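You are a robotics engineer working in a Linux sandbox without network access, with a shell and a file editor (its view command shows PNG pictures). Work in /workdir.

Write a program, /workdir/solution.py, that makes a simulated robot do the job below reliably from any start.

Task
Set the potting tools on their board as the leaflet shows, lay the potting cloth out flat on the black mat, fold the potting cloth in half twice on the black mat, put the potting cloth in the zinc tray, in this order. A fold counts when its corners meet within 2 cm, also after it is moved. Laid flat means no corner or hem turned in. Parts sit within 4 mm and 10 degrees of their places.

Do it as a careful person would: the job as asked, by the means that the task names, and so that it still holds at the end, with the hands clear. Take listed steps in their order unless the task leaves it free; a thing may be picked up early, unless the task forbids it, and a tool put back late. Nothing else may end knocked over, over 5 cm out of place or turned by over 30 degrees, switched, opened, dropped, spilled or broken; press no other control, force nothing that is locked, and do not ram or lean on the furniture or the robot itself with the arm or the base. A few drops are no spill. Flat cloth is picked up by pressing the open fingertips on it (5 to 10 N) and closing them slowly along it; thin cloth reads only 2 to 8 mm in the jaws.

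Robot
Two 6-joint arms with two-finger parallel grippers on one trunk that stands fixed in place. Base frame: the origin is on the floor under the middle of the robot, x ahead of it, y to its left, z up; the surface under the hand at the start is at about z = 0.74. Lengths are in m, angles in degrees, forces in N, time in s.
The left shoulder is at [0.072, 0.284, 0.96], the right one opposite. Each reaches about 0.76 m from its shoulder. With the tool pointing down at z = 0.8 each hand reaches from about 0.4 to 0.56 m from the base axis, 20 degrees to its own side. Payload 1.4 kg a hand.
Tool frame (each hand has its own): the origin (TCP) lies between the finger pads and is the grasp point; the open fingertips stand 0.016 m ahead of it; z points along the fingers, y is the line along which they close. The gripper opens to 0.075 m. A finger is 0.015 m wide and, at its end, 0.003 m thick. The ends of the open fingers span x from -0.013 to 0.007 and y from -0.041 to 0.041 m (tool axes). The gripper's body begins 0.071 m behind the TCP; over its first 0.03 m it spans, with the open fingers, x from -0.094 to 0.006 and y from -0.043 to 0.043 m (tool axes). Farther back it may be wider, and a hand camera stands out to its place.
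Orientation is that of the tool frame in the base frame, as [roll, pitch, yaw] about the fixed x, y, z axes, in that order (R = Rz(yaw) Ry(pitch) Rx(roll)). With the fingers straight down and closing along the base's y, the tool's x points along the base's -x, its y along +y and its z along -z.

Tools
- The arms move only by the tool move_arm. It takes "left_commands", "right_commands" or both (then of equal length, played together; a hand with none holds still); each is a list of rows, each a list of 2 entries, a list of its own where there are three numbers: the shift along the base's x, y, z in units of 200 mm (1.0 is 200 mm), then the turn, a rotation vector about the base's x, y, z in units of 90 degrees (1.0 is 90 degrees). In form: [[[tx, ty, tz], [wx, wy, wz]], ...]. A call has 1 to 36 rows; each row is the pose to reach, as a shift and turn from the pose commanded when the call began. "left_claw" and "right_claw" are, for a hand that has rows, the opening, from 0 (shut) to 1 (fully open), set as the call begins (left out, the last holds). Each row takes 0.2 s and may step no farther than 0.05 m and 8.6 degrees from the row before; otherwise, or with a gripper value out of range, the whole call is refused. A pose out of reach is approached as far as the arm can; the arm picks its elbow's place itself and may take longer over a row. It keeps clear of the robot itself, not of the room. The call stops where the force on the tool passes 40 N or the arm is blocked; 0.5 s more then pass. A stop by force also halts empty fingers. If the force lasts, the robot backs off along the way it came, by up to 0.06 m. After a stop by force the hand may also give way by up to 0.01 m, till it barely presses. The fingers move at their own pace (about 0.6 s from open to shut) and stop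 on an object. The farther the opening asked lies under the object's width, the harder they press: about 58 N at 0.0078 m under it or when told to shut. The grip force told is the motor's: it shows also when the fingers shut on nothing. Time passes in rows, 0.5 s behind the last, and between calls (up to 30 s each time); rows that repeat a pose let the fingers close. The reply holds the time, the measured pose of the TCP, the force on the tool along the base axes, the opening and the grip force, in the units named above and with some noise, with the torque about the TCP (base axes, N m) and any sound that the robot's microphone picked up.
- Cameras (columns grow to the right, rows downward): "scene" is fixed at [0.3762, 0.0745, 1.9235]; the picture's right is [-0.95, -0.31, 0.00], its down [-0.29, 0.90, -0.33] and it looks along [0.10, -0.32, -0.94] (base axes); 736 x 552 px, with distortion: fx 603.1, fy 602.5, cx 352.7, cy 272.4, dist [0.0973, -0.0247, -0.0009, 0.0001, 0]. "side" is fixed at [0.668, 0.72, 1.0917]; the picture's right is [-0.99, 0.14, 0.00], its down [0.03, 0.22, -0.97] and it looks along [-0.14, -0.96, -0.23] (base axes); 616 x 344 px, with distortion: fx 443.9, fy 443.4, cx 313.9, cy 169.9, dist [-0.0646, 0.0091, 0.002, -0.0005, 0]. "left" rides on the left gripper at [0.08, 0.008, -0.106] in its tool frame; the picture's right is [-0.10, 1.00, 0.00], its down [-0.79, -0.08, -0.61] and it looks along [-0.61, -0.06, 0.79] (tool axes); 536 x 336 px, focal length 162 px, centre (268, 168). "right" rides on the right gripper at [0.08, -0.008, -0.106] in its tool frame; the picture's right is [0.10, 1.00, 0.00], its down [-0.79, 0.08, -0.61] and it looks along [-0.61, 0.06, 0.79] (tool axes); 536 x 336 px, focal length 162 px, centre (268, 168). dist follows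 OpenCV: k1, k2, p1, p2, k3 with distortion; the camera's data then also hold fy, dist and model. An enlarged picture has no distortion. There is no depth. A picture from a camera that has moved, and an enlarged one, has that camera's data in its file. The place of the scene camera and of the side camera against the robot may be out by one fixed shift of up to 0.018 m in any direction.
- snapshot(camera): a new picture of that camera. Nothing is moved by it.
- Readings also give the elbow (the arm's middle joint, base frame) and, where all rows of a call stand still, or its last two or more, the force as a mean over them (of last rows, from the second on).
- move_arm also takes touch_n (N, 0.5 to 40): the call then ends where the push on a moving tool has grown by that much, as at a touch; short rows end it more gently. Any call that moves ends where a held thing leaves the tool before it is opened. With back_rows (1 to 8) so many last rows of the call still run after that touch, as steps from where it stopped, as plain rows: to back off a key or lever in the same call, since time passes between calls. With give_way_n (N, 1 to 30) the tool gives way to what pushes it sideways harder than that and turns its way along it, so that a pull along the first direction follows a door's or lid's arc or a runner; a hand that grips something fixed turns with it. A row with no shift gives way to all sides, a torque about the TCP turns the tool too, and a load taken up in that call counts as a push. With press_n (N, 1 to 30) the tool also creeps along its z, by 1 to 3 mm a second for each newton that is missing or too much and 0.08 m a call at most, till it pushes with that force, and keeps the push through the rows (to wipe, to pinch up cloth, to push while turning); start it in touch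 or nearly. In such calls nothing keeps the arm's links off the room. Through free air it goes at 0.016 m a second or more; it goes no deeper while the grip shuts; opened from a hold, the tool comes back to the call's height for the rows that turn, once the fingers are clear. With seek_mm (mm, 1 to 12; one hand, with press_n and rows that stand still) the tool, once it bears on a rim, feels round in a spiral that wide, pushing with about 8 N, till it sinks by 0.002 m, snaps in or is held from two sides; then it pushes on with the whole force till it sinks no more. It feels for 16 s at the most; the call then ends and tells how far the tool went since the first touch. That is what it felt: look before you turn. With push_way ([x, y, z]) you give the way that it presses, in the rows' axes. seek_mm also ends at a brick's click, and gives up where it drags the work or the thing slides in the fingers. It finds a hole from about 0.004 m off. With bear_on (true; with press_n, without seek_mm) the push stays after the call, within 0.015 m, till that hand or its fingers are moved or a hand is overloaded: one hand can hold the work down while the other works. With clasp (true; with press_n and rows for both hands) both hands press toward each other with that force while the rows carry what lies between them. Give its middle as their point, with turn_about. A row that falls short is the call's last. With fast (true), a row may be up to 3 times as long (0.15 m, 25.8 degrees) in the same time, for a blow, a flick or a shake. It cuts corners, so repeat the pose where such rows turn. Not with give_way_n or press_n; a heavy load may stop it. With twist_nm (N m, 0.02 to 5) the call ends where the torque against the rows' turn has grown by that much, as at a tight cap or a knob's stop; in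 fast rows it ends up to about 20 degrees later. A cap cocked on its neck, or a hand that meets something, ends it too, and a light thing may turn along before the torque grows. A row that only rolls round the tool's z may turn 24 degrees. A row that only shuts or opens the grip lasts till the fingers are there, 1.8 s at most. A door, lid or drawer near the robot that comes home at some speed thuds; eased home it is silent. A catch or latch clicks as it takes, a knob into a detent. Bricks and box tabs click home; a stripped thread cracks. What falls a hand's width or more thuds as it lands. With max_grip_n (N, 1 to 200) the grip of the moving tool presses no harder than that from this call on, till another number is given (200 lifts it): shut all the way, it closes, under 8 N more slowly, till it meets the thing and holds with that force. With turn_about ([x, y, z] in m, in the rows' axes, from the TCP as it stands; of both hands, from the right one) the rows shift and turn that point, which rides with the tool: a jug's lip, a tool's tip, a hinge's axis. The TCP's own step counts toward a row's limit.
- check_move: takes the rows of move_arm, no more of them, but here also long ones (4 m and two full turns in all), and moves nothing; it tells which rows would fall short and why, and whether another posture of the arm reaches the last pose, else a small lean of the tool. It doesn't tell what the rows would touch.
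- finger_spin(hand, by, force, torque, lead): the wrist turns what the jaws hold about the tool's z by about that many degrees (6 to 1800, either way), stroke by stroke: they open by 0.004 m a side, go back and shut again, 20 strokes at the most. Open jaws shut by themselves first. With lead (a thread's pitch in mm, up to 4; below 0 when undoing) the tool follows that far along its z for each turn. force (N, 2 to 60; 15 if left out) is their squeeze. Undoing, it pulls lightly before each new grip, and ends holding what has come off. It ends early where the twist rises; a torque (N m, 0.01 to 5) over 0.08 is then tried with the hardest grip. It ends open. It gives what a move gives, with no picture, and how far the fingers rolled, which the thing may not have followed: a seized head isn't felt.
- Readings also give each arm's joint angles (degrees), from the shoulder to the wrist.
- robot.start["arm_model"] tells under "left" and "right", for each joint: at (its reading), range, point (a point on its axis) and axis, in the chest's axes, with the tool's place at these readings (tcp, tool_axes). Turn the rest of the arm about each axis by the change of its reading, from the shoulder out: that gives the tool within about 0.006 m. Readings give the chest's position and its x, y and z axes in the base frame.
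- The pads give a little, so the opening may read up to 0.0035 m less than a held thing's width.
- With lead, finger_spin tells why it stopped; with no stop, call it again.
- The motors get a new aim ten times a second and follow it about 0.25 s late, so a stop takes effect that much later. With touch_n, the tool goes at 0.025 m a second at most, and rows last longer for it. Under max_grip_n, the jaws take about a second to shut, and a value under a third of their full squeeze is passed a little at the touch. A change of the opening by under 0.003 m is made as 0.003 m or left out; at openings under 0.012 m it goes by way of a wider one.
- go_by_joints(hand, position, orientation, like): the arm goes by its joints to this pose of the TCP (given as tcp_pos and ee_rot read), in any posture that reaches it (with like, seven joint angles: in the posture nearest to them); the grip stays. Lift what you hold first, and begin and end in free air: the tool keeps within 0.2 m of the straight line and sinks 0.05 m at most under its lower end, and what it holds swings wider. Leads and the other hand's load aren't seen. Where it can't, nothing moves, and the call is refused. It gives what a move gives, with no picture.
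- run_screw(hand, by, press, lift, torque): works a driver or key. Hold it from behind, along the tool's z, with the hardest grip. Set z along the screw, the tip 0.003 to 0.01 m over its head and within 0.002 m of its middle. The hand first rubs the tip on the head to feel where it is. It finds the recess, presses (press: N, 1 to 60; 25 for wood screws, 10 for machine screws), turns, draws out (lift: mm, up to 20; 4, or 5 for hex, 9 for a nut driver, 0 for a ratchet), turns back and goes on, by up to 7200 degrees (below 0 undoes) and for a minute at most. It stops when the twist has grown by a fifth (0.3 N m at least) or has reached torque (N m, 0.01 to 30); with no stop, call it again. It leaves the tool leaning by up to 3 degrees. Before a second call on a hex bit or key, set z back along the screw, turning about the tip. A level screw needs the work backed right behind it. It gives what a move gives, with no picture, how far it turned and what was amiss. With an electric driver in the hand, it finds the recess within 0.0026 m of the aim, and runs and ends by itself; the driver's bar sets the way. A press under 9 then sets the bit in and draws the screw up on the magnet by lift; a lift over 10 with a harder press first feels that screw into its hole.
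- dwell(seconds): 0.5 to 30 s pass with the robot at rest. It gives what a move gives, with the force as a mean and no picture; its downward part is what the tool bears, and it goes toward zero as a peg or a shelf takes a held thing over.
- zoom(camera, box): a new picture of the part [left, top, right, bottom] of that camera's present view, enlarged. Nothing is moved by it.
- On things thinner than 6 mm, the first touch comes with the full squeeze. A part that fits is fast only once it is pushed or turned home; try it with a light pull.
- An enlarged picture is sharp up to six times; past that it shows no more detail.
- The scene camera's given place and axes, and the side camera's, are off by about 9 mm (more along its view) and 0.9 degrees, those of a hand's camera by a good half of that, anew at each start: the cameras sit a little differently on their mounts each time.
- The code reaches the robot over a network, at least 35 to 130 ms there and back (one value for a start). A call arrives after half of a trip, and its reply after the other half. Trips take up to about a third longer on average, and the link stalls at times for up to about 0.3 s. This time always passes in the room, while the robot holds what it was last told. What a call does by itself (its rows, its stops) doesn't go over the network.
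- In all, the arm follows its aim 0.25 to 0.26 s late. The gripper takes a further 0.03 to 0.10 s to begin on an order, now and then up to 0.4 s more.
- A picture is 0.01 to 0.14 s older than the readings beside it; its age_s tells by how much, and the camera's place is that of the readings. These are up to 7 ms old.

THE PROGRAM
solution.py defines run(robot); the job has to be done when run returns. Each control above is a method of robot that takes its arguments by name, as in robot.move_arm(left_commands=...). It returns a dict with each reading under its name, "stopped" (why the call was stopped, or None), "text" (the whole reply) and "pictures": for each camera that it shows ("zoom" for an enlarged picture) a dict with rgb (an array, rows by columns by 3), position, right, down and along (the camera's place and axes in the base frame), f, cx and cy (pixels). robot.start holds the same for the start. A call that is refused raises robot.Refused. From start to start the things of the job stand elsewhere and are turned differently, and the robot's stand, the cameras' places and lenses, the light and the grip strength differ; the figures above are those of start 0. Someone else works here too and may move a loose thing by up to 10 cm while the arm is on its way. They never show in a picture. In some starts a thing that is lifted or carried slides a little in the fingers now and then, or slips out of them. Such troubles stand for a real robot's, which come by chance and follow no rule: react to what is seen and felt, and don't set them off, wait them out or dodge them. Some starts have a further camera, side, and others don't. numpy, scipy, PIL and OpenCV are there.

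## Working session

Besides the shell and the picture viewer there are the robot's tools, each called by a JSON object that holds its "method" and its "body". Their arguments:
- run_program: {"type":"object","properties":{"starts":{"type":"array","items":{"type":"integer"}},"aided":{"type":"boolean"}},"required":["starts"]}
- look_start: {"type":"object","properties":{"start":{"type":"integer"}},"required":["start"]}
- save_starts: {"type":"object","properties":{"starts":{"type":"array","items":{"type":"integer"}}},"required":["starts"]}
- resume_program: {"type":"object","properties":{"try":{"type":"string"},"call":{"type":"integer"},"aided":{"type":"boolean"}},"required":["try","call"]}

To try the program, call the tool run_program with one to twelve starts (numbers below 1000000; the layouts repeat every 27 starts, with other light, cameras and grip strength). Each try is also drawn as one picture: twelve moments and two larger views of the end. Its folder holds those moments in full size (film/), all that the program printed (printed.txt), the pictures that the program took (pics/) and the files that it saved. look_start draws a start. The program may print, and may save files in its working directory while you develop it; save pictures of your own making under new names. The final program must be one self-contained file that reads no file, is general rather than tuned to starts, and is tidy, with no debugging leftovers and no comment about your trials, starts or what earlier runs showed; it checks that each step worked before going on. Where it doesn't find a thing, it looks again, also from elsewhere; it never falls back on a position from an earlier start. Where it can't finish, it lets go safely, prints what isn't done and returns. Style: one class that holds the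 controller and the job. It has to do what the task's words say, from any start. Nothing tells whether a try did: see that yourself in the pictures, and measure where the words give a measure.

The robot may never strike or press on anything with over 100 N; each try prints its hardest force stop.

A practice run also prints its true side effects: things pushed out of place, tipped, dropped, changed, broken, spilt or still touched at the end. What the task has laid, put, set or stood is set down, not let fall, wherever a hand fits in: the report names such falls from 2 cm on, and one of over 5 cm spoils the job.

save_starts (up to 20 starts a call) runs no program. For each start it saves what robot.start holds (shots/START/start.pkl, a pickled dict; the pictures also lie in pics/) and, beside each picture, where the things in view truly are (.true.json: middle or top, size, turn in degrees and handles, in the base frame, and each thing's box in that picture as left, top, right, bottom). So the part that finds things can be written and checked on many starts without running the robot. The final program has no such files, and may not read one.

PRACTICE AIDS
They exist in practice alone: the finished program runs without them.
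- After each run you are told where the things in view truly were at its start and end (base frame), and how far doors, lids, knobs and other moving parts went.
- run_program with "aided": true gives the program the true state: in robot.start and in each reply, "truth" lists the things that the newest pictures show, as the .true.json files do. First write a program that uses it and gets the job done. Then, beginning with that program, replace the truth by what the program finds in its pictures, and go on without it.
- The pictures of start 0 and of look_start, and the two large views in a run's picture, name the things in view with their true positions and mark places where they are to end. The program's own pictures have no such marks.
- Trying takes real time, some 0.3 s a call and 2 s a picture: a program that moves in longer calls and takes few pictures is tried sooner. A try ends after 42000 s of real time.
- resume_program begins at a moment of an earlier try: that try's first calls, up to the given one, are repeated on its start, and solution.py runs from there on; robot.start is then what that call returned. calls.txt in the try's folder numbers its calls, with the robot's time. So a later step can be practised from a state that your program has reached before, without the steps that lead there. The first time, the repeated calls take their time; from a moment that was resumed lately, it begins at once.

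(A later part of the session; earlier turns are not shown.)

```bash
cd /workdir && cat src/a_geom.py src/b_vision.py
```

```text
"""Potting kit: set the tools on their board, spread the cloth, fold it twice, put it in the tray."""
import itertools
import math
from types import SimpleNamespace as NS

import cv2
import numpy as np
from scipy import ndimage, optimize
from scipy.spatial import cKDTree
from scipy.spatial.transform import Rotation

HANDS = ("left", "right")
SIDE = {"left": 1.0, "right": -1.0}
OTHER = {"left": "right", "right": "left"}
UP = np.array([0.0, 0.0, 1.0])


# ---------------------------------------------------------------- geometry

def unit(v):
    v = np.asarray(v, float)
    return v / (np.linalg.norm(v) + 1e-12)


def norm(v):
    return float(np.linalg.norm(v))


def wrap(a):
    return (a + math.pi) % (2 * math.pi) - math.pi


def heading(v):
    return math.atan2(v[1], v[0])


def direction(a):
    return np.array([math.cos(a), math.sin(a)])


def turn(vector):
    return cv2.Rodrigues(np.asarray(vector, float).reshape(3, 1))[0]


def turn_of(R):
    return Rotation.from_matrix(R[:3, :3]).as_rotvec()


def pose(R=None, p=None):
    T = np.eye(4)
    if R is not None:
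        T[:3, :3] = R
    if p is not None:
        T[:3, 3] = p
    return T


def flat_pose(x, y, z, yaw):
    return pose(turn([0, 0, yaw]), [x, y, z])


def inverse(T):
    return pose(T[:3, :3].T, -T[:3, :3].T @ T[:3, 3])


def apply(T, points):
    return np.asarray(points, float) @ T[:3, :3].T + T[:3, 3]


def shifted(T, by):
    return pose(T[:3, :3], T[:3, 3] + np.asarray(by, float))


def blend(A, B, s):
    R = turn(s * turn_of(B[:3, :3] @ A[:3, :3].T)) @ A[:3, :3]
    return pose(R, A[:3, 3] + s * (B[:3, 3] - A[:3, 3]))


def lift_to(xy, z):
    xy = np.asarray(xy, float)[..., :2]
    return np.concatenate([xy, np.broadcast_to(z, xy.shape[:-1])[..., None]], -1)


def hand_axes(yaw, lean=0.0, toward=None):
    """Tool axes with the fingers down and the gripper's back facing yaw, then leaning their tips toward a heading."""
    R = turn([0, 0, yaw]) @ np.diag([-1.0, 1.0, -1.0])
    toward = yaw if toward is None else toward
    return turn(lean * np.array([math.sin(toward), -math.cos(toward), 0.0])) @ R


# ---------------------------------------------------------------- arm kinematics

SHOULDER = {h: np.array([0.06, 0.3 * SIDE[h], 0.96]) for h in HANDS}
UPPER_ARM, FOREARM, FOREARM_SET = 0.264, math.hypot(0.245, 0.06), math.atan2(0.06, 0.245)
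WRIST_LINK, WRIST_IN_TOOL = 0.074, np.array([-0.044, 0.0, -0.1663])
JOINT_LOW = np.radians([-148, -88, 2, -88, 2, -118])
JOINT_HIGH = np.radians([173, 118, 175, 88, 178, 118])


def solve_arm(hand, T):
    """Joint angles for tool poses (... x 4 x 4), and the slack to the nearest limit (radians; below 0 is out of reach)."""
    s = SIDE[hand]
    x, y, z = T[..., :3, 0], T[..., :3, 1], T[..., :3, 2]
    w = T[..., :3, 3] + T[..., :3, :3] @ WRIST_IN_TOOL - SHOULDER[hand]
    swing = np.arctan2(w[..., 1], w[..., 0])
    c, n = np.cos(swing), np.sin(swing)
    z_out, z_side = c * z[..., 0] + n * z[..., 1], c * z[..., 1] - n * z[..., 0]
    pitch = np.arctan2(z_out, z[..., 2]) % (2 * np.pi)
    q5 = np.arccos(np.clip(-s * z_side, -1, 1))
    pivot = np.stack([c * np.cos(pitch), n * np.cos(pitch), -np.sin(pitch)], -1)
    q6 = s * np.arctan2((y * pivot).sum(-1), (x * pivot).sum(-1))
    out = np.hypot(w[..., 0], w[..., 1]) - 0.02 - WRIST_LINK * np.sin(pitch)
    high = w[..., 2] - WRIST_LINK * np.cos(pitch)
    bend_cos = (out ** 2 + high ** 2 - UPPER_ARM ** 2 - FOREARM ** 2) / (2 * UPPER_ARM * FOREARM)
    bend = np.arccos(np.clip(bend_cos, -1, 1))
    q2 = np.arctan2(out, high) - np.arctan2(FOREARM * np.sin(bend), UPPER_ARM + FOREARM * np.cos(bend))
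    q3 = bend + FOREARM_SET
    q = np.stack([-s * swing, q2, q3, pitch - q2 - q3, q5, q6], -1)
    slack = np.minimum(q - JOINT_LOW, JOINT_HIGH - q).min(-1)
    return q, np.minimum(slack, np.where(bend_cos < 1, bend - 0.2, 0.8 - bend_cos))


def arm_joints(hand, q):
    """Shoulder, elbow, forearm end and wrist of an arm at these joint angles (... x 4 x 3)."""
    swing = -SIDE[hand] * q[..., 0]
    angles = np.stack([q[..., 1], q[..., 1] + q[..., 2] - FOREARM_SET, q[..., 1] + q[..., 2] + q[..., 3]], -1)
    lengths = np.array([UPPER_ARM, FOREARM, WRIST_LINK])
    start = np.zeros_like(angles[..., :1])
    out = 0.02 + np.concatenate([start, np.cumsum(lengths * np.sin(angles), -1)], -1)
    high = np.concatenate([start, np.cumsum(lengths * np.cos(angles), -1)], -1)
    return SHOULDER[hand] + np.stack([out * np.cos(swing)[..., None], out * np.sin(swing)[..., None], high], -1)


def tool_pose(hand, q):
    s = SIDE[hand]
    R = (turn([0, 0, -s * q[0]]) @ turn([0, q[1] + q[2] + q[3], 0]) @ turn([-s * q[4], 0, 0]) @ turn([0, q[5], 0])
         @ turn([s * math.pi / 2, 0, 0]))
    return pose(R, arm_joints(hand, np.asarray(q))[3] - R @ WRIST_IN_TOOL)


def read_pose(reading, hand):
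    R = Rotation.from_euler("xyz", reading[hand + "_ee_rot"], degrees=True).as_matrix()
    return pose(R, reading[hand + "_tcp_pos"])


# ---------------------------------------------------------------- cameras

def camera_of(picture):
    axes = np.array([picture["right"], picture["down"], picture["along"]], float).T
    u, _, vt = np.linalg.svd(axes)
    dist = picture.get("dist")
    return NS(T=pose(u @ vt, picture["position"]), rgb=picture.get("rgb"),
              f=np.array([picture["f"], picture.get("fy", picture["f"])], float),
              c=np.array([picture["cx"], picture["cy"]], float) - 0.5,
              dist=np.zeros(5) if dist is None else np.array(dist, float))


def moved_camera(cam, T):
    return NS(**{**vars(cam), "T": T})


def distortion(cam, n):
    k1, k2, p1, p2, k3 = cam.dist[:5]
    x, y = n[..., 0], n[..., 1]
    r2 = np.minimum(x * x + y * y, 1.5)
    k = 1 + r2 * (k1 + r2 * (k2 + r2 * k3))
    return np.stack([x * k + 2 * p1 * x * y + p2 * (r2 + 2 * x * x), y * k + p1 * (r2 + 2 * y * y) + 2 * p2 * x * y], -1)


def project(cam, points):
    v = (np.asarray(points, float) - cam.T[:3, 3]) @ cam.T[:3, :3]
    n = v[..., :2] / np.maximum(v[..., 2:], 1e-4)
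    if cam.dist.any():
        n = distortion(cam, n)
    return n * cam.f + cam.c


def rays(cam, pixels):
    seen = (np.asarray(pixels, float) - cam.c) / cam.f
    n = seen
    if cam.dist.any():
        for _ in range(8):
            n = n + seen - distortion(cam, n)
    return lift_to(n, 1.0) @ cam.T[:3, :3].T


def on_plane(cam, pixels, z):
    d = rays(cam, pixels)
    return cam.T[:3, 3] + d * ((z - cam.T[2, 3]) / d[..., 2])[..., None]


def sample(image, pixels):
    px = np.clip(pixels, -1e4, 1e4).astype(np.float32)
    return cv2.remap(image, px[..., 0], px[..., 1], cv2.INTER_LINEAR, borderMode=cv2.BORDER_CONSTANT)


def in_view(cam, pixels, margin=1):
    h, w = cam.rgb.shape[:2]
    return ((pixels[..., 0] >= margin) & (pixels[..., 0] <= w - 1 - margin)
            & (pixels[..., 1] >= margin) & (pixels[..., 1] <= h - 1 - margin))


# ---------------------------------------------------------------- colours and outlines

TABLE_GREEN = np.array([105.0, 128.0, 110.0])
# Ranges of log(red / green), log(blue / green) and log(green), with the softness of the first two.
COLOURS = {
    "table": ((-0.32, -0.09), (-0.30, -0.04), (3.6, 9.0), 0.06),
    "mat": ((-0.05, 0.13), (-0.06, 0.16), (3.3, 4.72), 0.05),
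    "zinc": ((-0.04, 0.12), (-0.08, 0.12), (4.55, 9.0), 0.05),
    "white": ((-0.07, 0.14), (-0.15, 0.10), (5.05, 9.0), 0.05),
    "wood": ((0.17, 0.48), (-0.45, -0.09), (3.6, 5.15), 0.06),
    "red": ((0.65, 2.2), (-0.42, 0.20), (2.6, 5.1), 0.15),
    "orange": ((0.40, 1.3), (-2.2, -0.55), (3.0, 9.0), 0.15),
    "yellow": ((-0.10, 0.36), (-2.5, -0.62), (4.2, 9.0), 0.12),
    "green": ((-2.0, -0.48), (-1.6, -0.35), (3.4, 9.0), 0.15),
    "blue": ((-1.4, -0.25), (0.25, 1.1), (3.2, 9.0), 0.15),
    "purple": ((0.22, 0.9), (0.42, 1.4), (3.0, 9.0), 0.15),
    "tan": ((0.14, 0.42), (-0.70, -0.27), (3.9, 9.0), 0.06),
    "black": ((-0.15, 0.25), (-0.2, 0.2), (0.0, 4.15), 0.1),
    "cloth": ((0.03, 0.55), (-0.55, -0.10), (3.7, 9.0), 0.05),
}


def colour_gain(rgb):
    """Per-channel gain that brings the table's green to its usual value, or None where too little table shows."""
    f = cv2.blur(rgb.astype(np.float32), (3, 3))
    red, green, blue = f.transpose(2, 0, 1)
    table = (green > 1.1 * red) & (green > 1.03 * blue) & (green > 50) & (blue > 0.72 * green) & (red > 0.65 * green)
    return TABLE_GREEN / np.median(f[table], 0) if table.mean() > 0.01 else None


def develop(cam, gain):
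    """Adds the balanced picture and its logarithmic colour coordinates to a camera."""
    raw = cv2.GaussianBlur(cam.rgb.astype(np.float32), (0, 0), 0.6)
    burnt = np.clip((raw.max(2, keepdims=True) - 235) / 20, 0, 1) * (raw.min(2, keepdims=True) > 225)
    cam.image = (raw * (gain * (1 - burnt) + gain.mean() * burnt)).astype(np.float32)
    logs = np.log(cam.image + 8)
    cam.tones = np.dstack([logs[..., 0] - logs[..., 1], logs[..., 2] - logs[..., 1], logs[..., 1]])
    cam.maps = {}
    return cam


def likeness(cam, colour):
    """How much each pixel has this colour (0 to 1); several colours may be joined by '+'."""
    if colour not in cam.maps:
        if "+" in colour:
            cam.maps[colour] = np.max([likeness(cam, c) for c in colour.split("+")], 0)
        else:
            *ranges, soft = COLOURS[colour]
            inside = [np.minimum(cam.tones[..., i] - low, high - cam.tones[..., i]) / s
                      for i, ((low, high), s) in enumerate(zip(ranges, (soft, soft, 0.25)))]
            cam.maps[colour] = np.clip(np.min(inside, 0) + 0.5, 0, 1).astype(np.float32)
    return cam.maps[colour]


def box_outline(middle, half, step, corner=0.0015):
    """Points on a level rectangle's sides with their outward normals."""
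    points, normals = [], []
    for axis, sign in itertools.product((0, 1), (1, -1)):
        reach = half[1 - axis] - corner
        along = np.linspace(-reach, reach, max(2, int(2 * reach / step) + 1))
        p, n = np.zeros((len(along), 3)), np.zeros((len(along), 3))
        p[:, axis], p[:, 1 - axis], n[:, axis] = sign * half[axis], along, sign
        points.append(p + [middle[0], middle[1], 0])
        normals.append(n)
    return np.concatenate(points), np.concatenate(normals)


def box_grid(middle, half, step, z=0.0):
    xs, ys = (np.linspace(m - h, m + h, max(1, round(2 * h / step) + 1)) if h else [m] for m, h in zip(middle, half))
    return lift_to(np.array(list(itertools.product(xs, ys))), z)


def edge(points, normals, inside, outside=None, tangents=None):
    """A stretch of outline in a thing's own frame, with the colours on its two sides."""
    tangents = np.cross(UP, normals) if tangents is None else tangents
    return NS(points=points, normals=normals, tangents=tangents, inside=inside, outside=outside)


def trace(cam, T, edges, reach, hidden=None):
    """Looks for each outline point within reach pixels across the outline; gives model points, pixels and normals."""
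    found, tried = [], 0
    offsets = np.arange(-reach - 3, reach + 3.01, 0.5)
    for e in edges:
        P = apply(T, e.points)
        u = project(cam, P)
        usable = in_view(cam, u, 3) & ((P - cam.T[:3, 3]) @ cam.T[:3, 2] > 0.02)
        if hidden is not None:
            usable &= ~hidden(P, u)
        if not usable.any():
            continue
        P, u = P[usable], u[usable]
        tried += len(P)
        t = project(cam, P + 5e-4 * e.tangents[usable] @ T[:3, :3].T) - u
        m = np.stack([t[:, 1], -t[:, 0]], 1) / (np.linalg.norm(t, axis=1, keepdims=True) + 1e-9)
        m *= np.where(((project(cam, P + 5e-4 * e.normals[usable] @ T[:3, :3].T) - u) * m).sum(1) < 0, -1, 1)[:, None]
        line = u[:, None] + offsets[None, :, None] * m[:, None]

        def sides(colour):
            mean = ndimage.uniform_filter1d(sample(likeness(cam, colour), line), 4, axis=1)
            return mean[:, 2:-9], mean[:, 10:-1]

        before, after = sides(e.inside)
        score = before - after
        if e.outside:
            score = np.minimum(score, sides(e.outside)[1] * 1.3)
        score = score * in_view(cam, line[:, 6:-5]) * (1 - 0.25 * np.abs(offsets[6:-5]) / (reach + 3))
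        profile = sample(cam.image, line)
        slope = np.linalg.norm(profile[:, 2:] - profile[:, :-2], axis=2)
        rows = np.arange(len(P))[:, None]
        near = np.clip(score.argmax(1)[:, None] + 5 + np.arange(-4, 5), 1, slope.shape[1] - 2)
        peak = near[rows[:, 0], (slope[rows, near] * np.hanning(15)[3:-3]).argmax(1)]
        a, b, c = slope[rows, peak[:, None] + [-1, 0, 1]].T
        offset = offsets[peak + 1] + 0.5 * np.clip(0.5 * (a - c) / np.minimum(a - 2 * b + c, -1e-6), -1, 1)
        good = score.max(1) > 0.35
        found.append((e.points[usable][good], (u + offset[:, None] * m)[good], m[good]))
    if not found:
        return NS(points=np.zeros((0, 3)), pixels=np.zeros((0, 2)), normals=np.zeros((0, 2)), tried=0)
    points, pixels, normals = (np.concatenate(x) for x in zip(*found))
    return NS(points=points, pixels=pixels, normals=normals, tried=tried)


def fit_outlines(views, spread, reaches, start=None, tolerance=1.0):
    """Fits parameters with a normal prior of this spread; views(v) lists (camera, pose, edges, hidden) to be matched."""
    spread = np.asarray(spread, float)
    v = np.zeros(len(spread)) if start is None else np.asarray(start, float) / spread
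    for reach in reaches:
        traces = [trace(cam, T, edges() if callable(edges) else edges, reach, hidden)
                  for cam, T, edges, hidden in views(v * spread)]
        scale = max(reach / 4, 0.5 * tolerance)

        def misses(w):
            return np.concatenate([((project(cam, apply(T, t.points)) - t.pixels) * t.normals).sum(1)
                                   for (cam, T, _, _), t in zip(views(w * spread), traces)])

        for _ in range(4):
            miss = misses(v)
            J = np.stack([(misses(v + 1e-3 * d) - miss) / 1e-3 for d in np.eye(len(v))], 1)
            weight = 1 / (1 + (miss / scale) ** 2) / (3 * scale) ** 2
            information = (J.T * weight) @ J + np.eye(len(v))
            v = v - np.linalg.solve(information, (J.T * weight) @ miss + v)
    good = np.abs(misses(v)) < tolerance
    return NS(v=v * spread, good=int(good.sum()), share=good.sum() / max(1, sum(t.tried for t in traces)),
              covariance=np.linalg.inv(information) * np.outer(spread, spread))


def nudged(T, v):
    """A pose turned about its own origin by v[:3] and shifted by v[3:], both along the outer axes."""
    return pose(turn(v[:3]) @ T[:3, :3], T[:3, 3] + v[3:6])


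def slid(T, v):
    return nudged(T, np.array([0, 0, v[2], v[0], v[1], 0]))


def pattern_scores(cam, pattern, poses):
    """How well a pattern of (points, colour, weight) shows at each of the poses (n x 4 x 4)."""
    total = np.zeros(len(poses))
    for points, colour, weight in pattern:
        image = likeness(cam, colour)
        for i in range(0, len(poses), 8000):
            T = poses[i:i + 8000]
            P = points @ T[:, :3, :3].transpose(0, 2, 1) + T[:, None, :3, 3]
            total[i:i + 8000] += weight * sample(image, project(cam, P)).mean(1)
    return total


def level_poses(places, yaws, base=None):
    """Every place with every heading, as n x 4 x 4 poses; base turns the thing first."""
    R = Rotation.from_rotvec(np.outer(yaws, UP)).as_matrix()
    T = np.tile(np.eye(4), (len(places), len(yaws), 1, 1))
    T[..., :3, :3] = R if base is None else R @ base
    T[..., :3, 3] = np.asarray(places)[:, None]
    return T.reshape(-1, 4, 4)


def best_match(cam, pattern, poses, step, yaw_step, keep=6):
    """The pose where a pattern shows best, refined round the best candidates, and its score."""
    scores = pattern_scores(cam, pattern, poses)
    best = poses[np.argsort(-scores)[:keep]]
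    for _ in range(3):
        step, yaw_step = step / 2, yaw_step / 2
        moves = [np.array(m) * [step, step, yaw_step] for m in itertools.product((0, -1, 1), repeat=3)]
        trials = np.array([[slid(T, m) for m in moves] for T in best])
        scores = pattern_scores(cam, pattern, trials.reshape(-1, 4, 4)).reshape(len(best), -1)
        best = trials[np.arange(len(best)), scores.argmax(1)]
    return best[scores.max(1).argmax()], float(scores.max())


def places_of_colour(cam, colour, z, step, within=None):
    """Grid places on the level z, over the table's part of the room, where the colour shows."""
    middle, half = ((0.45, 0.0), (0.5, 1.05)) if within is None else within
    grid = box_grid(middle, half, step, z)
    return grid[sample(likeness(cam, colour), project(cam, grid)[None])[0] > 0.4]


# ---------------------------------------------------------------- mat, board, tray and leaflet

TABLE_Z, MAT_Z, TRAY_Z, BOARD_Z = 0.74, 0.742, 0.7445, 0.7608
MAT_HALF = np.array([0.225, 0.225])
TRAY_HALF, TRAY_RIM = np.array([0.16, 0.145]), 0.012
BOARD_HALF, BOARD_THICK = np.array([0.092, 0.175]), 0.02
TAGS = {"white": 0.01, "purple": -0.03, "blue": -0.07, "yellow": -0.11, "red": -0.15}
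TAG_X, TAG_HALF = 0.0415, np.array([0.032, 0.008])

MAT_EDGES = [edge(*box_outline((0, 0), MAT_HALF, 0.008), "mat", "table")]
TAG_EDGES = [edge(*box_outline((TAG_X, y), TAG_HALF, 0.003), colour, "wood") for colour, y in TAGS.items()]
MAT_PATTERN = [(box_outline((0, 0), MAT_HALF - 0.02, 0.03)[0], "mat", 1.0),
               (box_outline((0, 0), MAT_HALF - 0.02, 0.03)[0], "table", -2.0),
               (box_outline((0, 0), MAT_HALF + 0.02, 0.03)[0], "table", 1.5)]
BOARD_PATTERN = [(box_grid((TAG_X, y), (0.024, 0), 0.016), colour, 0.16) for colour, y in TAGS.items()] + [
    (box_outline((0, 0), BOARD_HALF - 0.008, 0.03)[0], "wood", 0.6),
    (box_outline((0, 0), BOARD_HALF + 0.014, 0.03)[0], "table+mat", 0.5)]
TRAY_PATTERN = [(box_outline((0, 0), TRAY_HALF - 0.012, 0.025)[0], "zinc", 1.0),
                (box_outline((0, 0), TRAY_HALF - 0.012, 0.025)[0], "table", -1.0),
                (box_outline((0, 0), TRAY_HALF + 0.012, 0.025)[0], "zinc", -0.5),
                (box_outline((0, 0), TRAY_HALF + 0.012, 0.025)[0], "table+mat", 1.0)]


def board_edges(cam, board):
    """The tags and the board's outline as this camera sees it: its foot on the near sides, its top on the far ones."""
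    points, normals = box_outline((0, 0), BOARD_HALF, 0.006)
    near = ((apply(inverse(board), cam.T[:3, 3]) - points) * normals).sum(1) > 0
    return TAG_EDGES + [edge(points[~near], normals[~near], "wood", "table+mat")]


def find_mat(cam):
    places = box_grid((0.45, 0.0), (0.24, 0.51), 0.03, MAT_Z)
    return best_match(cam, MAT_PATTERN, level_poses(places, np.radians(np.arange(0, 90, 7.5))), 0.03, 0.13)


def find_board(cam):
    """The board is sought with its middle tag on blue, or else its tags on any of their colours."""
    poses = [level_poses(places_of_colour(cam, colour, BOARD_Z, 0.01), np.radians(np.arange(0, 360, 6)))
             @ pose(p=[-TAG_X, -TAGS[colour], 0]) for colour in ("blue", "purple", "red")]
    poses = np.concatenate(poses)
    return best_match(cam, BOARD_PATTERN, poses, 0.012, 0.1, 12) if len(poses) else (None, 0.0)


def find_tray(cam):
    places = box_grid((0.45, 0.0), (0.39, 0.9), 0.02, TRAY_Z + 0.008)
    T, score = best_match(cam, TRAY_PATTERN, level_poses(places, np.radians(np.arange(0, 180, 9))), 0.02, 0.16, 12)
    return shifted(T, [0, 0, -0.008]), score
```

```bash
cd /workdir && cat src/c_body.py src/g_arms.py
```

```text
# ---------------------------------------------------------------- the robot's own shape and errors

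PLATFORM = (np.array([0.04, 0.0, 0.83]), np.array([0.12, 0.43, 0.032]))
FULL_GAP, TIP = 0.075, 0.016


def nominal_mount(hand):
    s = SIDE[hand]
    along, right = unit([-0.6085, -0.0595 * s, 0.7913]), unit([-0.0973 * s, 0.9953, 0.0])
    return pose(np.array([right, np.cross(along, right), along]).T, [0.0792, 0.008 * s - 0.0007, -0.106])


MOUNT = {h: nominal_mount(h) for h in HANDS}
# Spreads of an arm's errors: joint zeros, backlash, sag of joints 2 to 5, its foot, and its camera's turn and shift.
ERROR_SPREAD = np.concatenate([np.radians([2.0] * 6), np.radians([0.1, 0.1, 0.1, 0.25, 0.25, 0.4]),
                               np.radians([2.0, 2.0, 5.0, 4.0]), [0.012, 0.012, 0.008], np.radians([0.6] * 3), [0.004] * 3])
FRICTION_BAND = np.radians([0.35, 1.3, 0.85, 0.55, 0.62, 0.58])


def joint_errors(errors, q, sense):
    """True less read joint angles; sense is the way each joint last moved."""
    pitch = q[..., 1] + q[..., 2] + q[..., 3]
    hand = 0.14 * np.sin(pitch)
    fore = hand + FOREARM * np.sin(q[..., 1] + q[..., 2] - FOREARM_SET)
    zero = np.zeros_like(hand)
    levers = np.stack([zero, fore + UPPER_ARM * np.sin(q[..., 1]) - 0.35, fore - 0.25, hand, 0.07 * np.cos(q[..., 4]), zero], -1)
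    return errors[:6] + errors[6:12] * sense + np.r_[0, errors[12:16], 0] * levers


def true_pose(hand, errors, q, sense):
    return shifted(tool_pose(hand, q + joint_errors(errors, q, sense)), errors[16:19])


def true_mount(hand, errors):
    return nudged(MOUNT[hand], errors[19:25])


def friction_load(q):
    """The shoulder's friction grows with the arm's reach; factors on FRICTION_BAND."""
    reach = UPPER_ARM * math.sin(q[1]) + 0.5 * FOREARM * math.sin(q[1] + q[2] - FOREARM_SET)
    return np.array([1, 0.3 + 2.5 * abs(reach), 1, 1, 1, 1])


def box_corners(middle, half):
    return np.asarray(middle) + np.array(list(itertools.product((-1, 1), repeat=3))) * half


def paint_hull(mask, cam, points):
    """Paints the convex hull of the points that lie in front of the camera."""
    points = points[(points - cam.T[:3, 3]) @ cam.T[:3, 2] > 0.008]
    if len(points) > 2:
        pixels = np.clip(project(cam, points), -4000, 4000)
        cv2.fillConvexPoly(mask, cv2.convexHull(np.round(pixels).astype(np.int32)), 1)


def hand_blocks(gap):
    """Convex pieces that hold a gripper with this opening, as corner points in its tool frame."""
    fingers = [np.array([[x, s * (gap / 2 + y), z] for z, xs, thick in ((TIP, (-0.013, 0.007), 0.003), (-0.075, (-0.1, 0.007), 0.03))
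                         for x in xs for y in (0, thick)]) for s in (1, -1)]
    return fingers + [box_corners([-0.044, 0, -0.087], [0.052, 0.06, 0.018]), box_corners([-0.044, 0, -0.14], [0.04, 0.04, 0.04])]


def cover(cam, mask):
    """Blanks every colour where the mask is set."""
    cam.covered = mask > 0
    cam.tones[cam.covered] = (5.0, 5.0, 0.0)
    cam.maps = {}
    return cam


class PottingJob:
    """Drives the two arms through the whole job."""

    def __init__(self, robot):
        self.robot = robot
        self.reading = robot.start
        self.errors = {h: np.zeros(len(ERROR_SPREAD)) for h in HANDS}
        self.band = {h: FRICTION_BAND.copy() for h in HANDS}
        self.aim = {h: self.motor_angles(h) for h in HANDS}
        self.sense = {h: np.zeros(6) for h in HANDS}
        self.aim_lost = dict.fromkeys(HANDS, False)
        self.lags = {h: [] for h in HANDS}
        self.calibrated = False
        self.gains = {name: colour_gain(p["rgb"]) for name, p in robot.start["pictures"].items()}
        self.scene_pose = None
        self.mat = self.board = self.tray = None

    # ------------------------------------------------------------ moving

    def motor_angles(self, hand):
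        return solve_arm(hand, read_pose(self.reading, hand))[0]

    def where(self, hand):
        return true_pose(hand, self.errors[hand], self.motor_angles(hand), self.sense[hand])

    def gap(self, hand):
        return self.reading[hand + "_finger_gap"]

    def angles_for(self, hand, T):
        """Motor angles that put the tool at these true poses, backlash aside, and their slack."""
        q, slack = solve_arm(hand, pose(p=-self.errors[hand][16:19]) @ T)
        q = q - joint_errors(self.errors[hand], q, 0.0)
        return q, np.minimum(slack + 0.07 * (slack > 0), np.minimum(q - JOINT_LOW, JOINT_HIGH - q).min(-1))

    def aims_along(self, hand, path):
        """Motor aims that lead each joint along a path through its friction band and backlash."""
        anchor, sense = self.motor_angles(hand), self.sense[hand].copy()
        play = self.errors[hand][6:12]
        lag = self.aim[hand] - anchor
        anchor = anchor + play * sense
        aims, senses = [], []
        for q in path:
            moving = np.abs(q - anchor) > 0.0015
            way = np.sign(q - anchor)
            band = self.band[hand] * friction_load(q)
            stuck = np.clip(lag * way, band, 1.6 * band) if len(path) == 1 else band
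            lag, sense, anchor = np.where(moving, way * stuck, lag), np.where(moving, way, sense), np.where(moving, q, anchor)
            aims.append(np.clip(anchor - play * sense + lag, JOINT_LOW, JOINT_HIGH))
            senses.append(sense)
        return aims, senses

    def play(self, paths, claws=None, still=1, free=False, **options):
        """Runs joint paths of one or both hands together; returns why it was stopped, or None."""
        count = max(len(p) for p in paths.values())
        plans = {h: self.aims_along(h, p) for h, p in paths.items()}
        stretch = 3 if options.get("fast") else 1
        rows, last = [], {h: self.aim[h] for h in paths}
        for i in range(count):
            goal = {h: plans[h][0][min(i, len(paths[h]) - 1)] for h in paths}
            steps = [inverse(tool_pose(h, last[h])) @ tool_pose(h, goal[h]) for h in paths]
            parts = math.ceil(max(max(norm(S[:3, 3]) / 0.047, norm(turn_of(S)) / 0.142) for S in steps) / stretch + 1e-9)
            rows += [{h: last[h] + (goal[h] - last[h]) * (k + 1) / parts for h in paths} for k in range(parts)]
            last = goal
        rows += [last] * still
        start = {h: self.motor_angles(h) for h in paths}
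        for first in range(0, len(rows), 36):
            call = dict(options)
            for h in paths:
                A = tool_pose(h, self.aim[h])
                goals = [tool_pose(h, row[h]) for row in rows[first:first + 36]]
                call[h + "_commands"] = [[((T[:3, 3] - A[:3, 3]) / 0.2).tolist(),
                                          (turn_of(T[:3, :3] @ A[:3, :3].T) / (math.pi / 2)).tolist()] for T in goals]
                if claws and h in claws:
                    call[h + "_claw"] = float(np.clip(claws[h] / FULL_GAP, 0, 1))
            self.reading = self.robot.move_arm(**call)
            for h in paths:
                self.aim[h] = rows[first:first + 36][-1][h]
            if self.reading["stopped"]:
                break
        for h in paths:
            self.update_aim(h, start[h], plans[h][1][-1], free, self.reading["stopped"] or "press_n" in options)
        return self.reading["stopped"]

    def update_aim(self, hand, before, sense, free, lost):
        """Keeps track of where the motors are aimed, which a stop or a pressing move leaves unknown."""
        q = self.motor_angles(hand)
        moved = np.abs(q - before) > 0.003
        self.sense[hand] = np.where(moved, np.sign(q - before) if lost else sense, self.sense[hand])
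        if lost:
            self.aim[hand], self.aim_lost[hand] = q, True
        elif free:
            far = (q - before) * sense > 0.02
            if not self.calibrated and not self.aim_lost[hand]:
                self.lags[hand].append((self.aim[hand] - q, far * sense * friction_load(q)))
                return
            expected = q + sense * self.band[hand] * friction_load(q)
            self.aim[hand] = self.aim[hand] + far * (expected - self.aim[hand]) * (1.0 if self.aim_lost[hand] else 0.5)
            self.aim_lost[hand] = self.aim_lost[hand] and not far[1:4].all()

    def line(self, hand, goal, step=0.04, start=None):
        """Joint path of a straight move, one entry for each 0.2 s."""
        start = self.where(hand) if start is None else start
        count = math.ceil(max(norm(goal[:3, 3] - start[:3, 3]) / step, norm(turn_of(inverse(start) @ goal)) / 0.13, 1e-9))
        return list(self.angles_for(hand, np.array([blend(start, goal, (i + 1) / count) for i in range(count)]))[0])

    def swing(self, hand, goal, start=None):
        """Joint path with all joints turning evenly to these motor angles."""
        start = self.motor_angles(hand) if start is None else start
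        poses = [tool_pose(hand, start + (goal - start) * s) for s in np.linspace(0, 1, 9)]
        steps = [inverse(A) @ B for A, B in zip(poses, poses[1:])]
        count = math.ceil(8 * max(max(norm(S[:3, 3]) / 0.045, norm(turn_of(S)) / 0.136) for S in steps) + 1e-9)
        return [start + (goal - start) * (i + 1) / count for i in range(count)]

    def settle(self, hand, goal, within=0.0012, tries=4):
        """Nudges the tool until it rests at a pose; returns the distance left."""
        for _ in range(tries):
            now = self.where(hand)
            if norm(goal[:3, 3] - now[:3, 3]) < within and norm(turn_of(inverse(now) @ goal)) < 0.012:
                break
            if self.play({hand: [self.angles_for(hand, goal)[0]]}):
                break
        return norm(goal[:3, 3] - self.where(hand)[:3, 3])

    def set_jaws(self, hand, gap, rows=3, **options):
        return self.play({hand: [self.motor_angles(hand) + self.errors[hand][6:12] * self.sense[hand]]}, {hand: gap}, rows - 1, **options)

    # ------------------------------------------------------------ looking

    def picture(self, name, box=None):
        """A developed picture with the camera at its best known pose and the robot blanked out."""
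        if box is None:
            cam = camera_of(self.robot.snapshot(camera=name)["pictures"][name])
            if self.gains.get(name) is None:
                self.gains[name] = colour_gain(cam.rgb)
        else:
            cam = camera_of(self.robot.zoom(camera=name, box=[int(round(b)) for b in box])["pictures"]["zoom"])
        if name in HANDS:
            cam.angles, cam.sense = solve_arm(name, cam.T @ inverse(MOUNT[name]))[0], self.sense[name].copy()
            cam.T = true_pose(name, self.errors[name], cam.angles, cam.sense) @ true_mount(name, self.errors[name])
        elif self.scene_pose is not None:
            cam.T = self.scene_pose
        gain = self.gains[name]
        return cover(develop(cam, np.ones(3) if gain is None else gain), self.robot_mask(cam, name))

    def robot_mask(self, cam, name):
        mask = np.zeros(cam.rgb.shape[:2], np.uint8)
        paint_hull(mask, cam, box_corners(*PLATFORM))
        for hand in HANDS:
            T = cam.T @ inverse(true_mount(hand, self.errors[hand])) if hand == name else self.where(hand)
            for block in hand_blocks(self.gap(hand)):
                paint_hull(mask, cam, apply(T, block))
            if hand != name:
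                joints = np.vstack([SHOULDER[hand] - 0.08 * UP, arm_joints(hand, self.motor_angles(hand))])
                for a, b in zip(joints, joints[1:]):
                    paint_hull(mask, cam, np.vstack([box_corners(a, 0.035), box_corners(b, 0.035)]))
        return cv2.dilate(mask, np.ones((5, 5), np.uint8))

    def park(self, hands=HANDS):
        """Folds arms out to their sides, clear of the table and of the scene camera's view."""
        goal = np.radians([-100, -5, 105, 70, 90, 0])
        self.play({h: self.swing(h, goal) for h in hands}, free=True)

    def survey(self):
        """Finds mat, board and tray in the scene camera and fits that camera's pose to them."""
        cam = self.picture("scene")
        mat, board = find_mat(cam)[0], find_board(cam)[0]

        def views(v):
            c, b = moved_camera(cam, nudged(cam.T, v)), slid(board, v[9:])
            return [(c, slid(mat, v[6:9]), MAT_EDGES, None), (c, b, lambda: board_edges(c, b), None)]

        fit = fit_outlines(views, [0.015] * 3 + [0.012] * 3 + [0.02, 0.02, 0.05] * 2, (8, 5, 3, 2))
        self.scene_pose, self.mat, self.board = nudged(cam.T, fit.v), slid(mat, fit.v[6:9]), slid(board, fit.v[9:])
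        self.tray = find_tray(moved_camera(cam, self.scene_pose))[0]
        return fit

    def sight_landmarks(self, cam, spread, reaches):
        """Fits a hand camera's pose to the mat and the board."""
        def views(v):
            c = moved_camera(cam, nudged(cam.T, v))
            return [(c, self.mat, MAT_EDGES, None), (c, self.board, lambda: board_edges(c, self.board), None)]

        return fit_outlines(views, np.repeat(spread, 3), reaches)

    def calibration_poses(self, hand, count):
        """Well spread postures, high over the table, from which the hand camera sees the mat's edges."""
        rng = np.random.default_rng(0)
        rim = apply(self.mat, MAT_EDGES[0].points[::6])
        options = []
        for _ in range(1500):
            p = np.r_[self.mat[:2, 3] + rng.uniform(-0.42, 0.42, 2), rng.uniform(0.94, 1.02)]
            out = heading(p - SHOULDER[hand])
            T = pose(hand_axes(out + rng.uniform(-1.6, 1.6), rng.uniform(0, 0.7), out + rng.uniform(-1.2, 1.2)), p)
            q, slack = solve_arm(hand, T)
            if slack < 0.1 or p[0] < 0.27 or SIDE[hand] * p[1] < -0.2 or abs(out) > 1.3 or not self.clear_of_leaflet(p, 0.14):
                continue
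            v = apply(inverse(T @ MOUNT[hand]), rim)
            n = v[:, :2] / np.maximum(v[:, 2:], 1e-3)
            seen = (np.abs(n[:, 0]) < 1.6) & (np.abs(n[:, 1]) < 1.0) & ((n[:, 1] < -0.1) | (np.abs(n[:, 0]) > 0.8))
            options.append((seen.mean(), q))
        options = np.array([q for _, q in sorted(options, key=lambda o: -o[0])[:max(3 * count, len(options) // 2)]])
        chosen, scale = [options[0]], np.array([1.5, 1.5, 1.0, 1.0, 1.5, 0.6])
        while len(chosen) < count:
            chosen.append(options[np.min([np.linalg.norm((options - c) * scale, axis=1) for c in chosen], 0).argmax()])
        route = [min(chosen, key=lambda q: q[0])]
        while len(route) < count:
            route.append(min((q for q in chosen if not any(q is r for r in route)), key=lambda q: np.abs(q - route[-1]).max()))
        return route

    def clear_of_leaflet(self, p, margin):
        return True if self.board is None else (apply(inverse(self.table_frame()), p)[0] < 0.27 - margin + 0.05)

    def table_frame(self):
        """The mat's pose turned so that its x points from the robot toward the back of the table."""
        across = unit(self.board[:2, 3] - self.tray[:2, 3])
        yaw = heading(self.mat[:, 0])
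        yaw += round(wrap(heading(across) - math.pi / 2 - yaw) / (math.pi / 2)) * math.pi / 2
        return flat_pose(*self.mat[:3, 3], yaw)

    def fit_arms(self, sightings):
        """Fits both arms' errors and the place of the surveyed table to the hand cameras' poses."""
        size = len(ERROR_SPREAD)
        spread = np.r_[ERROR_SPREAD, ERROR_SPREAD, 0.025, 0.025, 0.02]
        noise = np.diag([0.004 ** 2] * 3 + [0.001 ** 2] * 3)
        whiten = [np.linalg.inv(np.linalg.cholesky(s.covariance + noise)) for s in sightings]

        def table_move(v):
            return slid(self.mat, v[-3:]) @ inverse(self.mat)

        def misses(w):
            v, out = w * spread, [w]
            move = table_move(v) @ inverse(self.mat @ inverse(self.mat))
            for s, W in zip(sightings, whiten):
                errors = v[:size] if s.hand == "left" else v[size:2 * size]
                model = true_pose(s.hand, errors, s.angles, s.sense) @ true_mount(s.hand, errors)
                seen = move @ self.mat @ s.from_mat
                miss = W @ np.r_[turn_of(model[:3, :3] @ seen[:3, :3].T), model[:3, 3] - seen[:3, 3]]
                out.append(miss / (1 + miss @ miss / 40) ** 0.35)
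            return np.concatenate(out)

        start = np.r_[self.errors["left"], self.errors["right"], 0, 0, 0] / spread
        result = optimize.least_squares(misses, start, method="lm", xtol=1e-4, ftol=1e-4)
        v = result.x * spread
        move = table_move(v)
        self.errors = {"left": v[:size], "right": v[size:2 * size]}
        self.scene_pose, self.mat, self.board, self.tray = (move @ T for T in (self.scene_pose, self.mat, self.board, self.tray))
        return np.linalg.norm(result.fun[len(spread):].reshape(-1, 6), axis=1)

    def learn_friction(self, hand):
        lag, drive = (np.array(x) for x in zip(*self.lags[hand]))
        for j in range(6):
            used = drive[:, j] != 0
            A = np.vstack([np.c_[drive[used, j], np.ones(used.sum())], [[1.0, 0], [0, 0.7]]])
            self.band[hand][j], bias = np.linalg.lstsq(A, np.r_[lag[used, j], FRICTION_BAND[j], 0], rcond=None)[0]
            self.aim[hand][j] -= bias

    def calibrate(self):
        """Each hand looks at the table from several postures; that gives its arm's errors and the scene camera's."""
        sightings = []
        for hand in HANDS:
            views = []
            for q in self.calibration_poses(hand, 9):
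                self.play({hand: self.swing(hand, q)}, still=2, free=True)
                views.append(self.picture(hand))
            self.park([hand])
            gains = [g for g in (colour_gain(cam.rgb) for cam in views) if g is not None]
            self.gains[hand] = np.median(gains, 0)
            for cam in views:
                cover(develop(cam, self.gains[hand]), cam.covered)
                fit = self.sight_landmarks(cam, (0.06, 0.02), (30, 20, 12, 7, 4, 2))
                sightings.append(NS(hand=hand, angles=cam.angles, sense=cam.sense, covariance=fit.covariance, fit=fit, cam=cam,
                                    from_mat=inverse(self.mat) @ nudged(cam.T, fit.v)))
        self.sightings = sightings
        misses = self.fit_arms(sightings)
        for hand in HANDS:
            self.learn_friction(hand)
        self.calibrated = True
        return misses
```

View /workdir/start0/pics/000_scene.png

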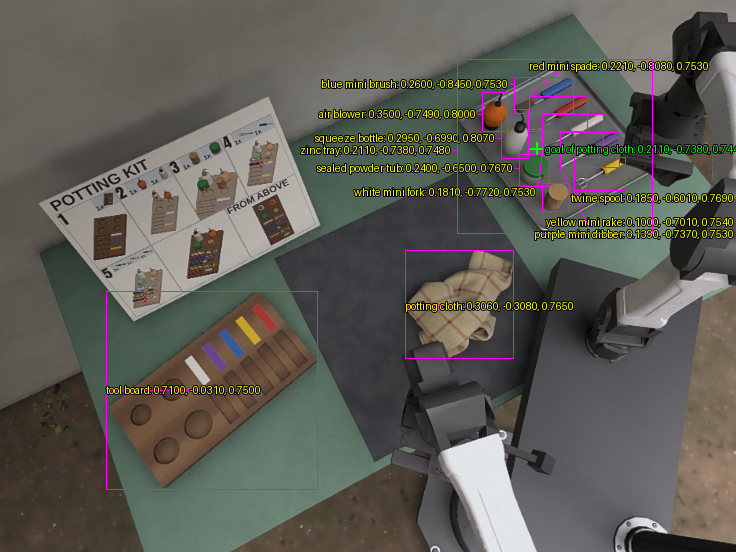

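```bash
cd /workdir && cat exp/geo.py exp/cal2.py && python3 -c "
from tr import *
import json
t=truth(1)
for k,v in t.items(): print(k,json.dumps(v)[:600])
"; cat tr.py tools_m.py
```

```text
def box_round(cam,P,margin=8):
    u=project(cam,P);lo=u.min(0)-margin;hi=u.max(0)+margin;h,w=cam.rgb.shape[:2]
    return [max(0,lo[0]),max(0,lo[1]),min(w,hi[0]),min(h,hi[1])]
def run(robot):
    j=PottingJob(robot); D={}
    j.park(); f=j.survey(); m=j.calibrate(); log('miss',m)
    for h in HANDS:
        e=j.errors[h]; log(h,np.degrees(e[:16]),e[16:19]*1e3,np.degrees(e[19:22]),e[22:]*1e3,'band',np.degrees(j.band[h]))
    log('mat',j.mat[:3,3],np.degrees(heading(j.mat[:,0])),'board',j.board[:3,3],np.degrees(heading(j.board[:,0])),'tray',j.tray[:3,3])
    D['sight']=[(s.hand,slim(s.cam),s.from_mat) for s in j.sightings]
    sc=j.picture('scene');D['scene']=slim(sc); D['state']={k:getattr(j,k) for k in ('errors','band','gains','scene_pose','mat','board','tray')}
    D['tray']=slim(j.picture('scene',box_round(sc,apply(j.tray,box_corners([0,0,.04],[.16,.145,.04])))))
    D['hull']=[];D['items']=[]
    h='right'
    for roll,g in ((0,.075),(90,.075),(-90,.075),(0,0),(0,.03)):
        T=pose(hand_axes(0.3,np.radians(88))@turn([0,0,np.radians(roll)]),[.66,-.15,.97])
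        q,sl=j.angles_for(h,T);log('slack',sl)
        j.play({h:j.swing(h,q)},{h:g},still=2,free=True)
        T=j.where(h)
        D['hull'].append((T,j.gap(h),slim(j.picture('scene',box_round(sc,apply(T,box_corners([0,0,-.09],[.11,.11,.11])))))))
    j.set_jaws(h,.075)
    tr=things(robot.start)
    for name in ('air blower','squeeze bottle','sealed powder tub','twine spool','red mini spade','white mini fork','yellow mini rake'):
        c=np.array(tr[name]['centre']);
        for yaw,d in ((.0,.2),(.9,.19)):
            T=pose(hand_axes(yaw+heading(c-SHOULDER[h]),.25),[0,0,0]);cam=T@MOUNT[h]
            p=c-np.r_[direction(yaw+heading(c-SHOULDER[h])),0]*(.11 if 'mini' not in name else -.03);p[2]=.895 if 'mini' not in name else .885
            T[:3,3]=p;q,sl=j.angles_for(h,T)
            if sl<0.05: log('skip',name,yaw);continue
            j.play({h:j.swing(h,q)},still=2,free=True)
            cam=j.picture(h);z=j.picture(h,box_round(cam,box_corners(c,[.035,.035,.065] if 'mini' not in name else [.07,.07,.01])))
            D['items'].append((name,slim(cam),slim(z)))
    pickle.dump(D,open('log.pkl','wb'))
def run(robot):
    j=PottingJob(robot); D={}
    j.park(); f=j.survey(); log('survey',f.good,f.share)
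    D['scene0']=slim(j.picture('scene'))
    m=j.calibrate(); log('miss',m)
    for s in j.sightings: log(s.hand,s.fit.good,round(s.fit.share,2),np.degrees(s.fit.v[:3]),s.fit.v[3:]*1e3)
    for h in HANDS:
        e=j.errors[h]; log(h,np.degrees(e[:16]),e[16:19]*1e3,np.degrees(e[19:22]),e[22:]*1e3,'band',np.degrees(j.band[h]))
    log('mat',j.mat[:3,3],np.degrees(heading(j.mat[:,0])),'board',j.board[:3,3],np.degrees(heading(j.board[:,0])),'tray',j.tray[:3,3])
    D['sight']=[(s.hand,slim(s.cam),s.from_mat) for s in j.sightings]
    D['scene']=slim(j.picture('scene')); D['state']={k:getattr(j,k) for k in ('errors','band','gains','scene_pose','mat','board','tray')}
    pickle.dump(D,open('log.pkl','wb'))
    F=j.table_frame()
    # gripper views
    D['hull']=[];D['tips']=[]
    for h in HANDS:
        p=np.array([.42,SIDE[h]*.3,.98]); T=pose(hand_axes(0,.3),p)
        j.play({h:j.swing(h,j.angles_for(h,T)[0])},free=True); log('first',(j.where(h)-T)[:3,3]*1e3)
        for d in ([0,0,-.02],[.003,0,0],[0,.002,0],[0,0,.01],[-.01,.01,0]):
            T=shifted(T,d); j.play({h:j.line(h,T,.01)},free=True); a=(j.where(h)-T)[:3,3]*1e3; c=j.reading['clock']; r=j.settle(h,T); log('line',a,'settled',round(r*1e3,1),j.reading['clock']-c)
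        pic=robot.snapshot(camera=h)['pictures'][h]; log('mount',(inverse(read_pose(j.reading,h))@camera_of(pic).T-MOUNT[h])[:3].ravel()*1e3)
        for g in (.075,.03,0):
            j.set_jaws(h,g); D['tips'].append((h,j.gap(h),slim(j.picture(h,[188,110,348,210])),slim(j.picture(h)),j.where(h)))
        j.set_jaws(h,.075)
        j.park([h])
    pickle.dump(D,open('log.pkl','wb'))
tool board {"name": "tool board", "centre": [0.442, 0.427, 0.751], "size": [0.184, 0.35, 0.02], "yaw": -147.0, "tilt": 0, "foot_top_z": [0.74, 0.763], "box": [74, 180, 249, 324]}
red mini spade {"name": "red mini spade", "centre": [0.462, -0.362, 0.753], "size": [0.145, 0.022, 0.018], "yaw": -13.0, "tilt": 0, "foot_top_z": [0.744, 0.762], "box": [524, 262, 551, 325]}
yellow mini rake {"name": "yellow mini rake", "centre": [0.497, -0.204, 0.754], "size": [0.143, 0.027, 0.021], "yaw": -13.0, "tilt": 0, "foot_top_z": [0.744, 0.765], "box": [450, 234, 481, 298]}
blue mini brush {"name": "blue mini brush", "centre": [0.448, -0.414, 0.753], "size": [0.141, 0.022, 0.018], "yaw": -13.0, "tilt": 0, "foot_top_z": [0.744, 0.762], "box": [549, 272, 577, 335]}
purple mini dibber {"name": "purple mini dibber", "centre": [0.484, -0.256, 0.753], "size": [0.142, 0.018, 0.018], "yaw": -13.0, "tilt": 0, "foot_top_z": [0.744, 0.762], "box": [474, 245, 500, 307]}
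white mini fork {"name": "white mini fork", "centre": [0.474, -0.309, 0.753], "size": [0.146, 0.018, 0.018], "yaw": -13.0, "tilt": 0, "foot_top_z": [0.744, 0.762], "box": [499, 252, 527, 316]}
squeeze bottle {"name": "squeeze bottle", "centre": [0.593, -0.374, 0.807], "size": [0.042, 0.042, 0.126], "yaw": -103.0, "tilt": 0, "foot_top_z": [0.744, 0.87], "box": [538, 216, 573, 245]}
air blower {"name": "air blower", "centre": [0.576, -0.446, 0.8], "size": [0.049, 0.049, 0.112], "yaw": -103.0, "tilt": 0, "foot_top_z": [0.744, 0.856], "box": [573, 229, 600, 255]}
sealed powder tub {"name": "sealed powder tub", "centre": [0.609, -0.302, 0.767], "size": [0.05, 0.05, 0.047], "yaw": -103.0, "tilt": 0, "foot_top_z": [0.744, 0.791], "box": [504, 206, 531, 235]}
twine spool {"name": "twine spool", "centre": [0.625, -0.23, 0.769], "size": [0.038, 0.038, 0.05], "yaw": -103.0, "tilt": 0, "foot_top_z": [0.744, 0.794], "box": [473, 196, 496, 221]}
potting cloth {"name": "potting cloth", "centre": [0.44, 0.089, 0.764], "corners": [[0.458, 0.184, 0.773], [0.339, 0.162, 0.743], [0.506, -0.05, 0.747], [0.554, 0.029, 0.743]], "top_z": 0.805, "own_corners": [[0.339, 0.162, 0.743], [0.428, 0.092, 0.743], [0.546, 0.012, 0.743], [0.366, 0.131, 0.77]], "lies_open": 0.2, "box": [281, 227, 394, 315]}
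black mat {"name": "black mat", "top": [0.436, 0.1, 0.742], "size": [0.45, 0.45], "yaw": -90.0}
kit tray {"name": "kit tray", "top": [0.518, -0.319, 0.744], "size": [0.314, 0.284], "yaw": -103.0}
zinc tray {"name": "zinc tray", "centre": [0.518, -0.319, 0.748], "size": [0.32, 0.29, 0.016], "yaw": -103.0, "tilt": 0, "foot_top_z": [0.74, 0.756], "box": [428, 181, 612, 353]}
import json,pickle,glob,numpy as np
def truth(i):
    T={}
    for f in glob.glob(f'/workdir/shots/{i}/pics/*.true.json'):
        for t in json.load(open(f))['things']:
            if t['name'] not in T or 'scene' in f: T[t['name']]=t
    return T
def start(i): return pickle.load(open(f'/workdir/shots/{i}/start.pkl','rb'))
import sys, numpy as np
from PIL import Image, ImageDraw
def montage(files,out,cols=3,scale=1.0,labels=None):
    ims=[Image.open(f).convert('RGB') if isinstance(f,str) else Image.fromarray(f) for f in files]
    ims=[i.resize((int(i.width*scale),int(i.height*scale)),Image.LANCZOS) for i in ims]
    w=max(i.width for i in ims);h=max(i.height for i in ims)
    rows=(len(ims)+cols-1)//cols
    M=Image.new('RGB',(w*cols,h*rows))
    d=ImageDraw.Draw(M)
    for k,i in enumerate(ims):
        M.paste(i,((k%cols)*w,(k//cols)*h))
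        l=labels[k] if labels else (files[k] if isinstance(files[k],str) else str(k))
        d.text(((k%cols)*w+3,(k//cols)*h+3),str(l),fill=(255,255,0))
    M.save(out)
```

```bash
cd /workdir && cat > t11.py <<'E'
exec(open('dev.py').read())
sc=pickle.load(open('tmp/scenecams.pkl','rb'))
ims=[];labs=[]
for i in [1,2,3,4,5,7,9,11,12,13,14,15]:
    cam=load(f'shots/{i}/pics/000_scene.png') if os.path.exists(f'shots/{i}/pics/000_scene.png') else load(glob.glob(f'shots/{i}/pics/*scene.png')[0])
    t=truth(i); 
    cam.T=sc[i] if not isinstance(sc[i],dict) else sc[i]['T']
    c=t['potting cloth']['centre']
    im=ortho(cam,pose(p=[c[0],c[1],.755]),-.2,.2,-.2,.2,.00125).copy()
    for k,p in enumerate(t['potting cloth']['own_corners']):
        cv2.putText(im,str(k),(int((p[0]-c[0]+.2)/.00125),int((.2-(p[1]-c[1]))/.00125)),0,.5,(0,255,255))
    ims.append(im);labs.append(i)
    print(i,t['potting cloth']['lies_open'],t['potting cloth']['top_z'])
montage(ims,'tmp/m.png',4,1,labs)
E
python3 t11.py; ls shots/1/pics
```

```text
1 0.2 0.805
2 0.18 0.83
3 0.2 0.808
4 0.2 0.814
5 0.2 0.805
7 0.18 0.816
9 0.19 0.806
11 0.18 0.811
12 0.18 0.811
13 0.22 0.808
14 0.19 0.806
15 0.17 0.831
000_left.json
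000_left.png
000_left.true.json
000_right.json
000_right.png
000_right.true.json
000_scene.json
000_scene.png
000_scene.true.json
000_side.json
000_side.png
000_side.true.json
```

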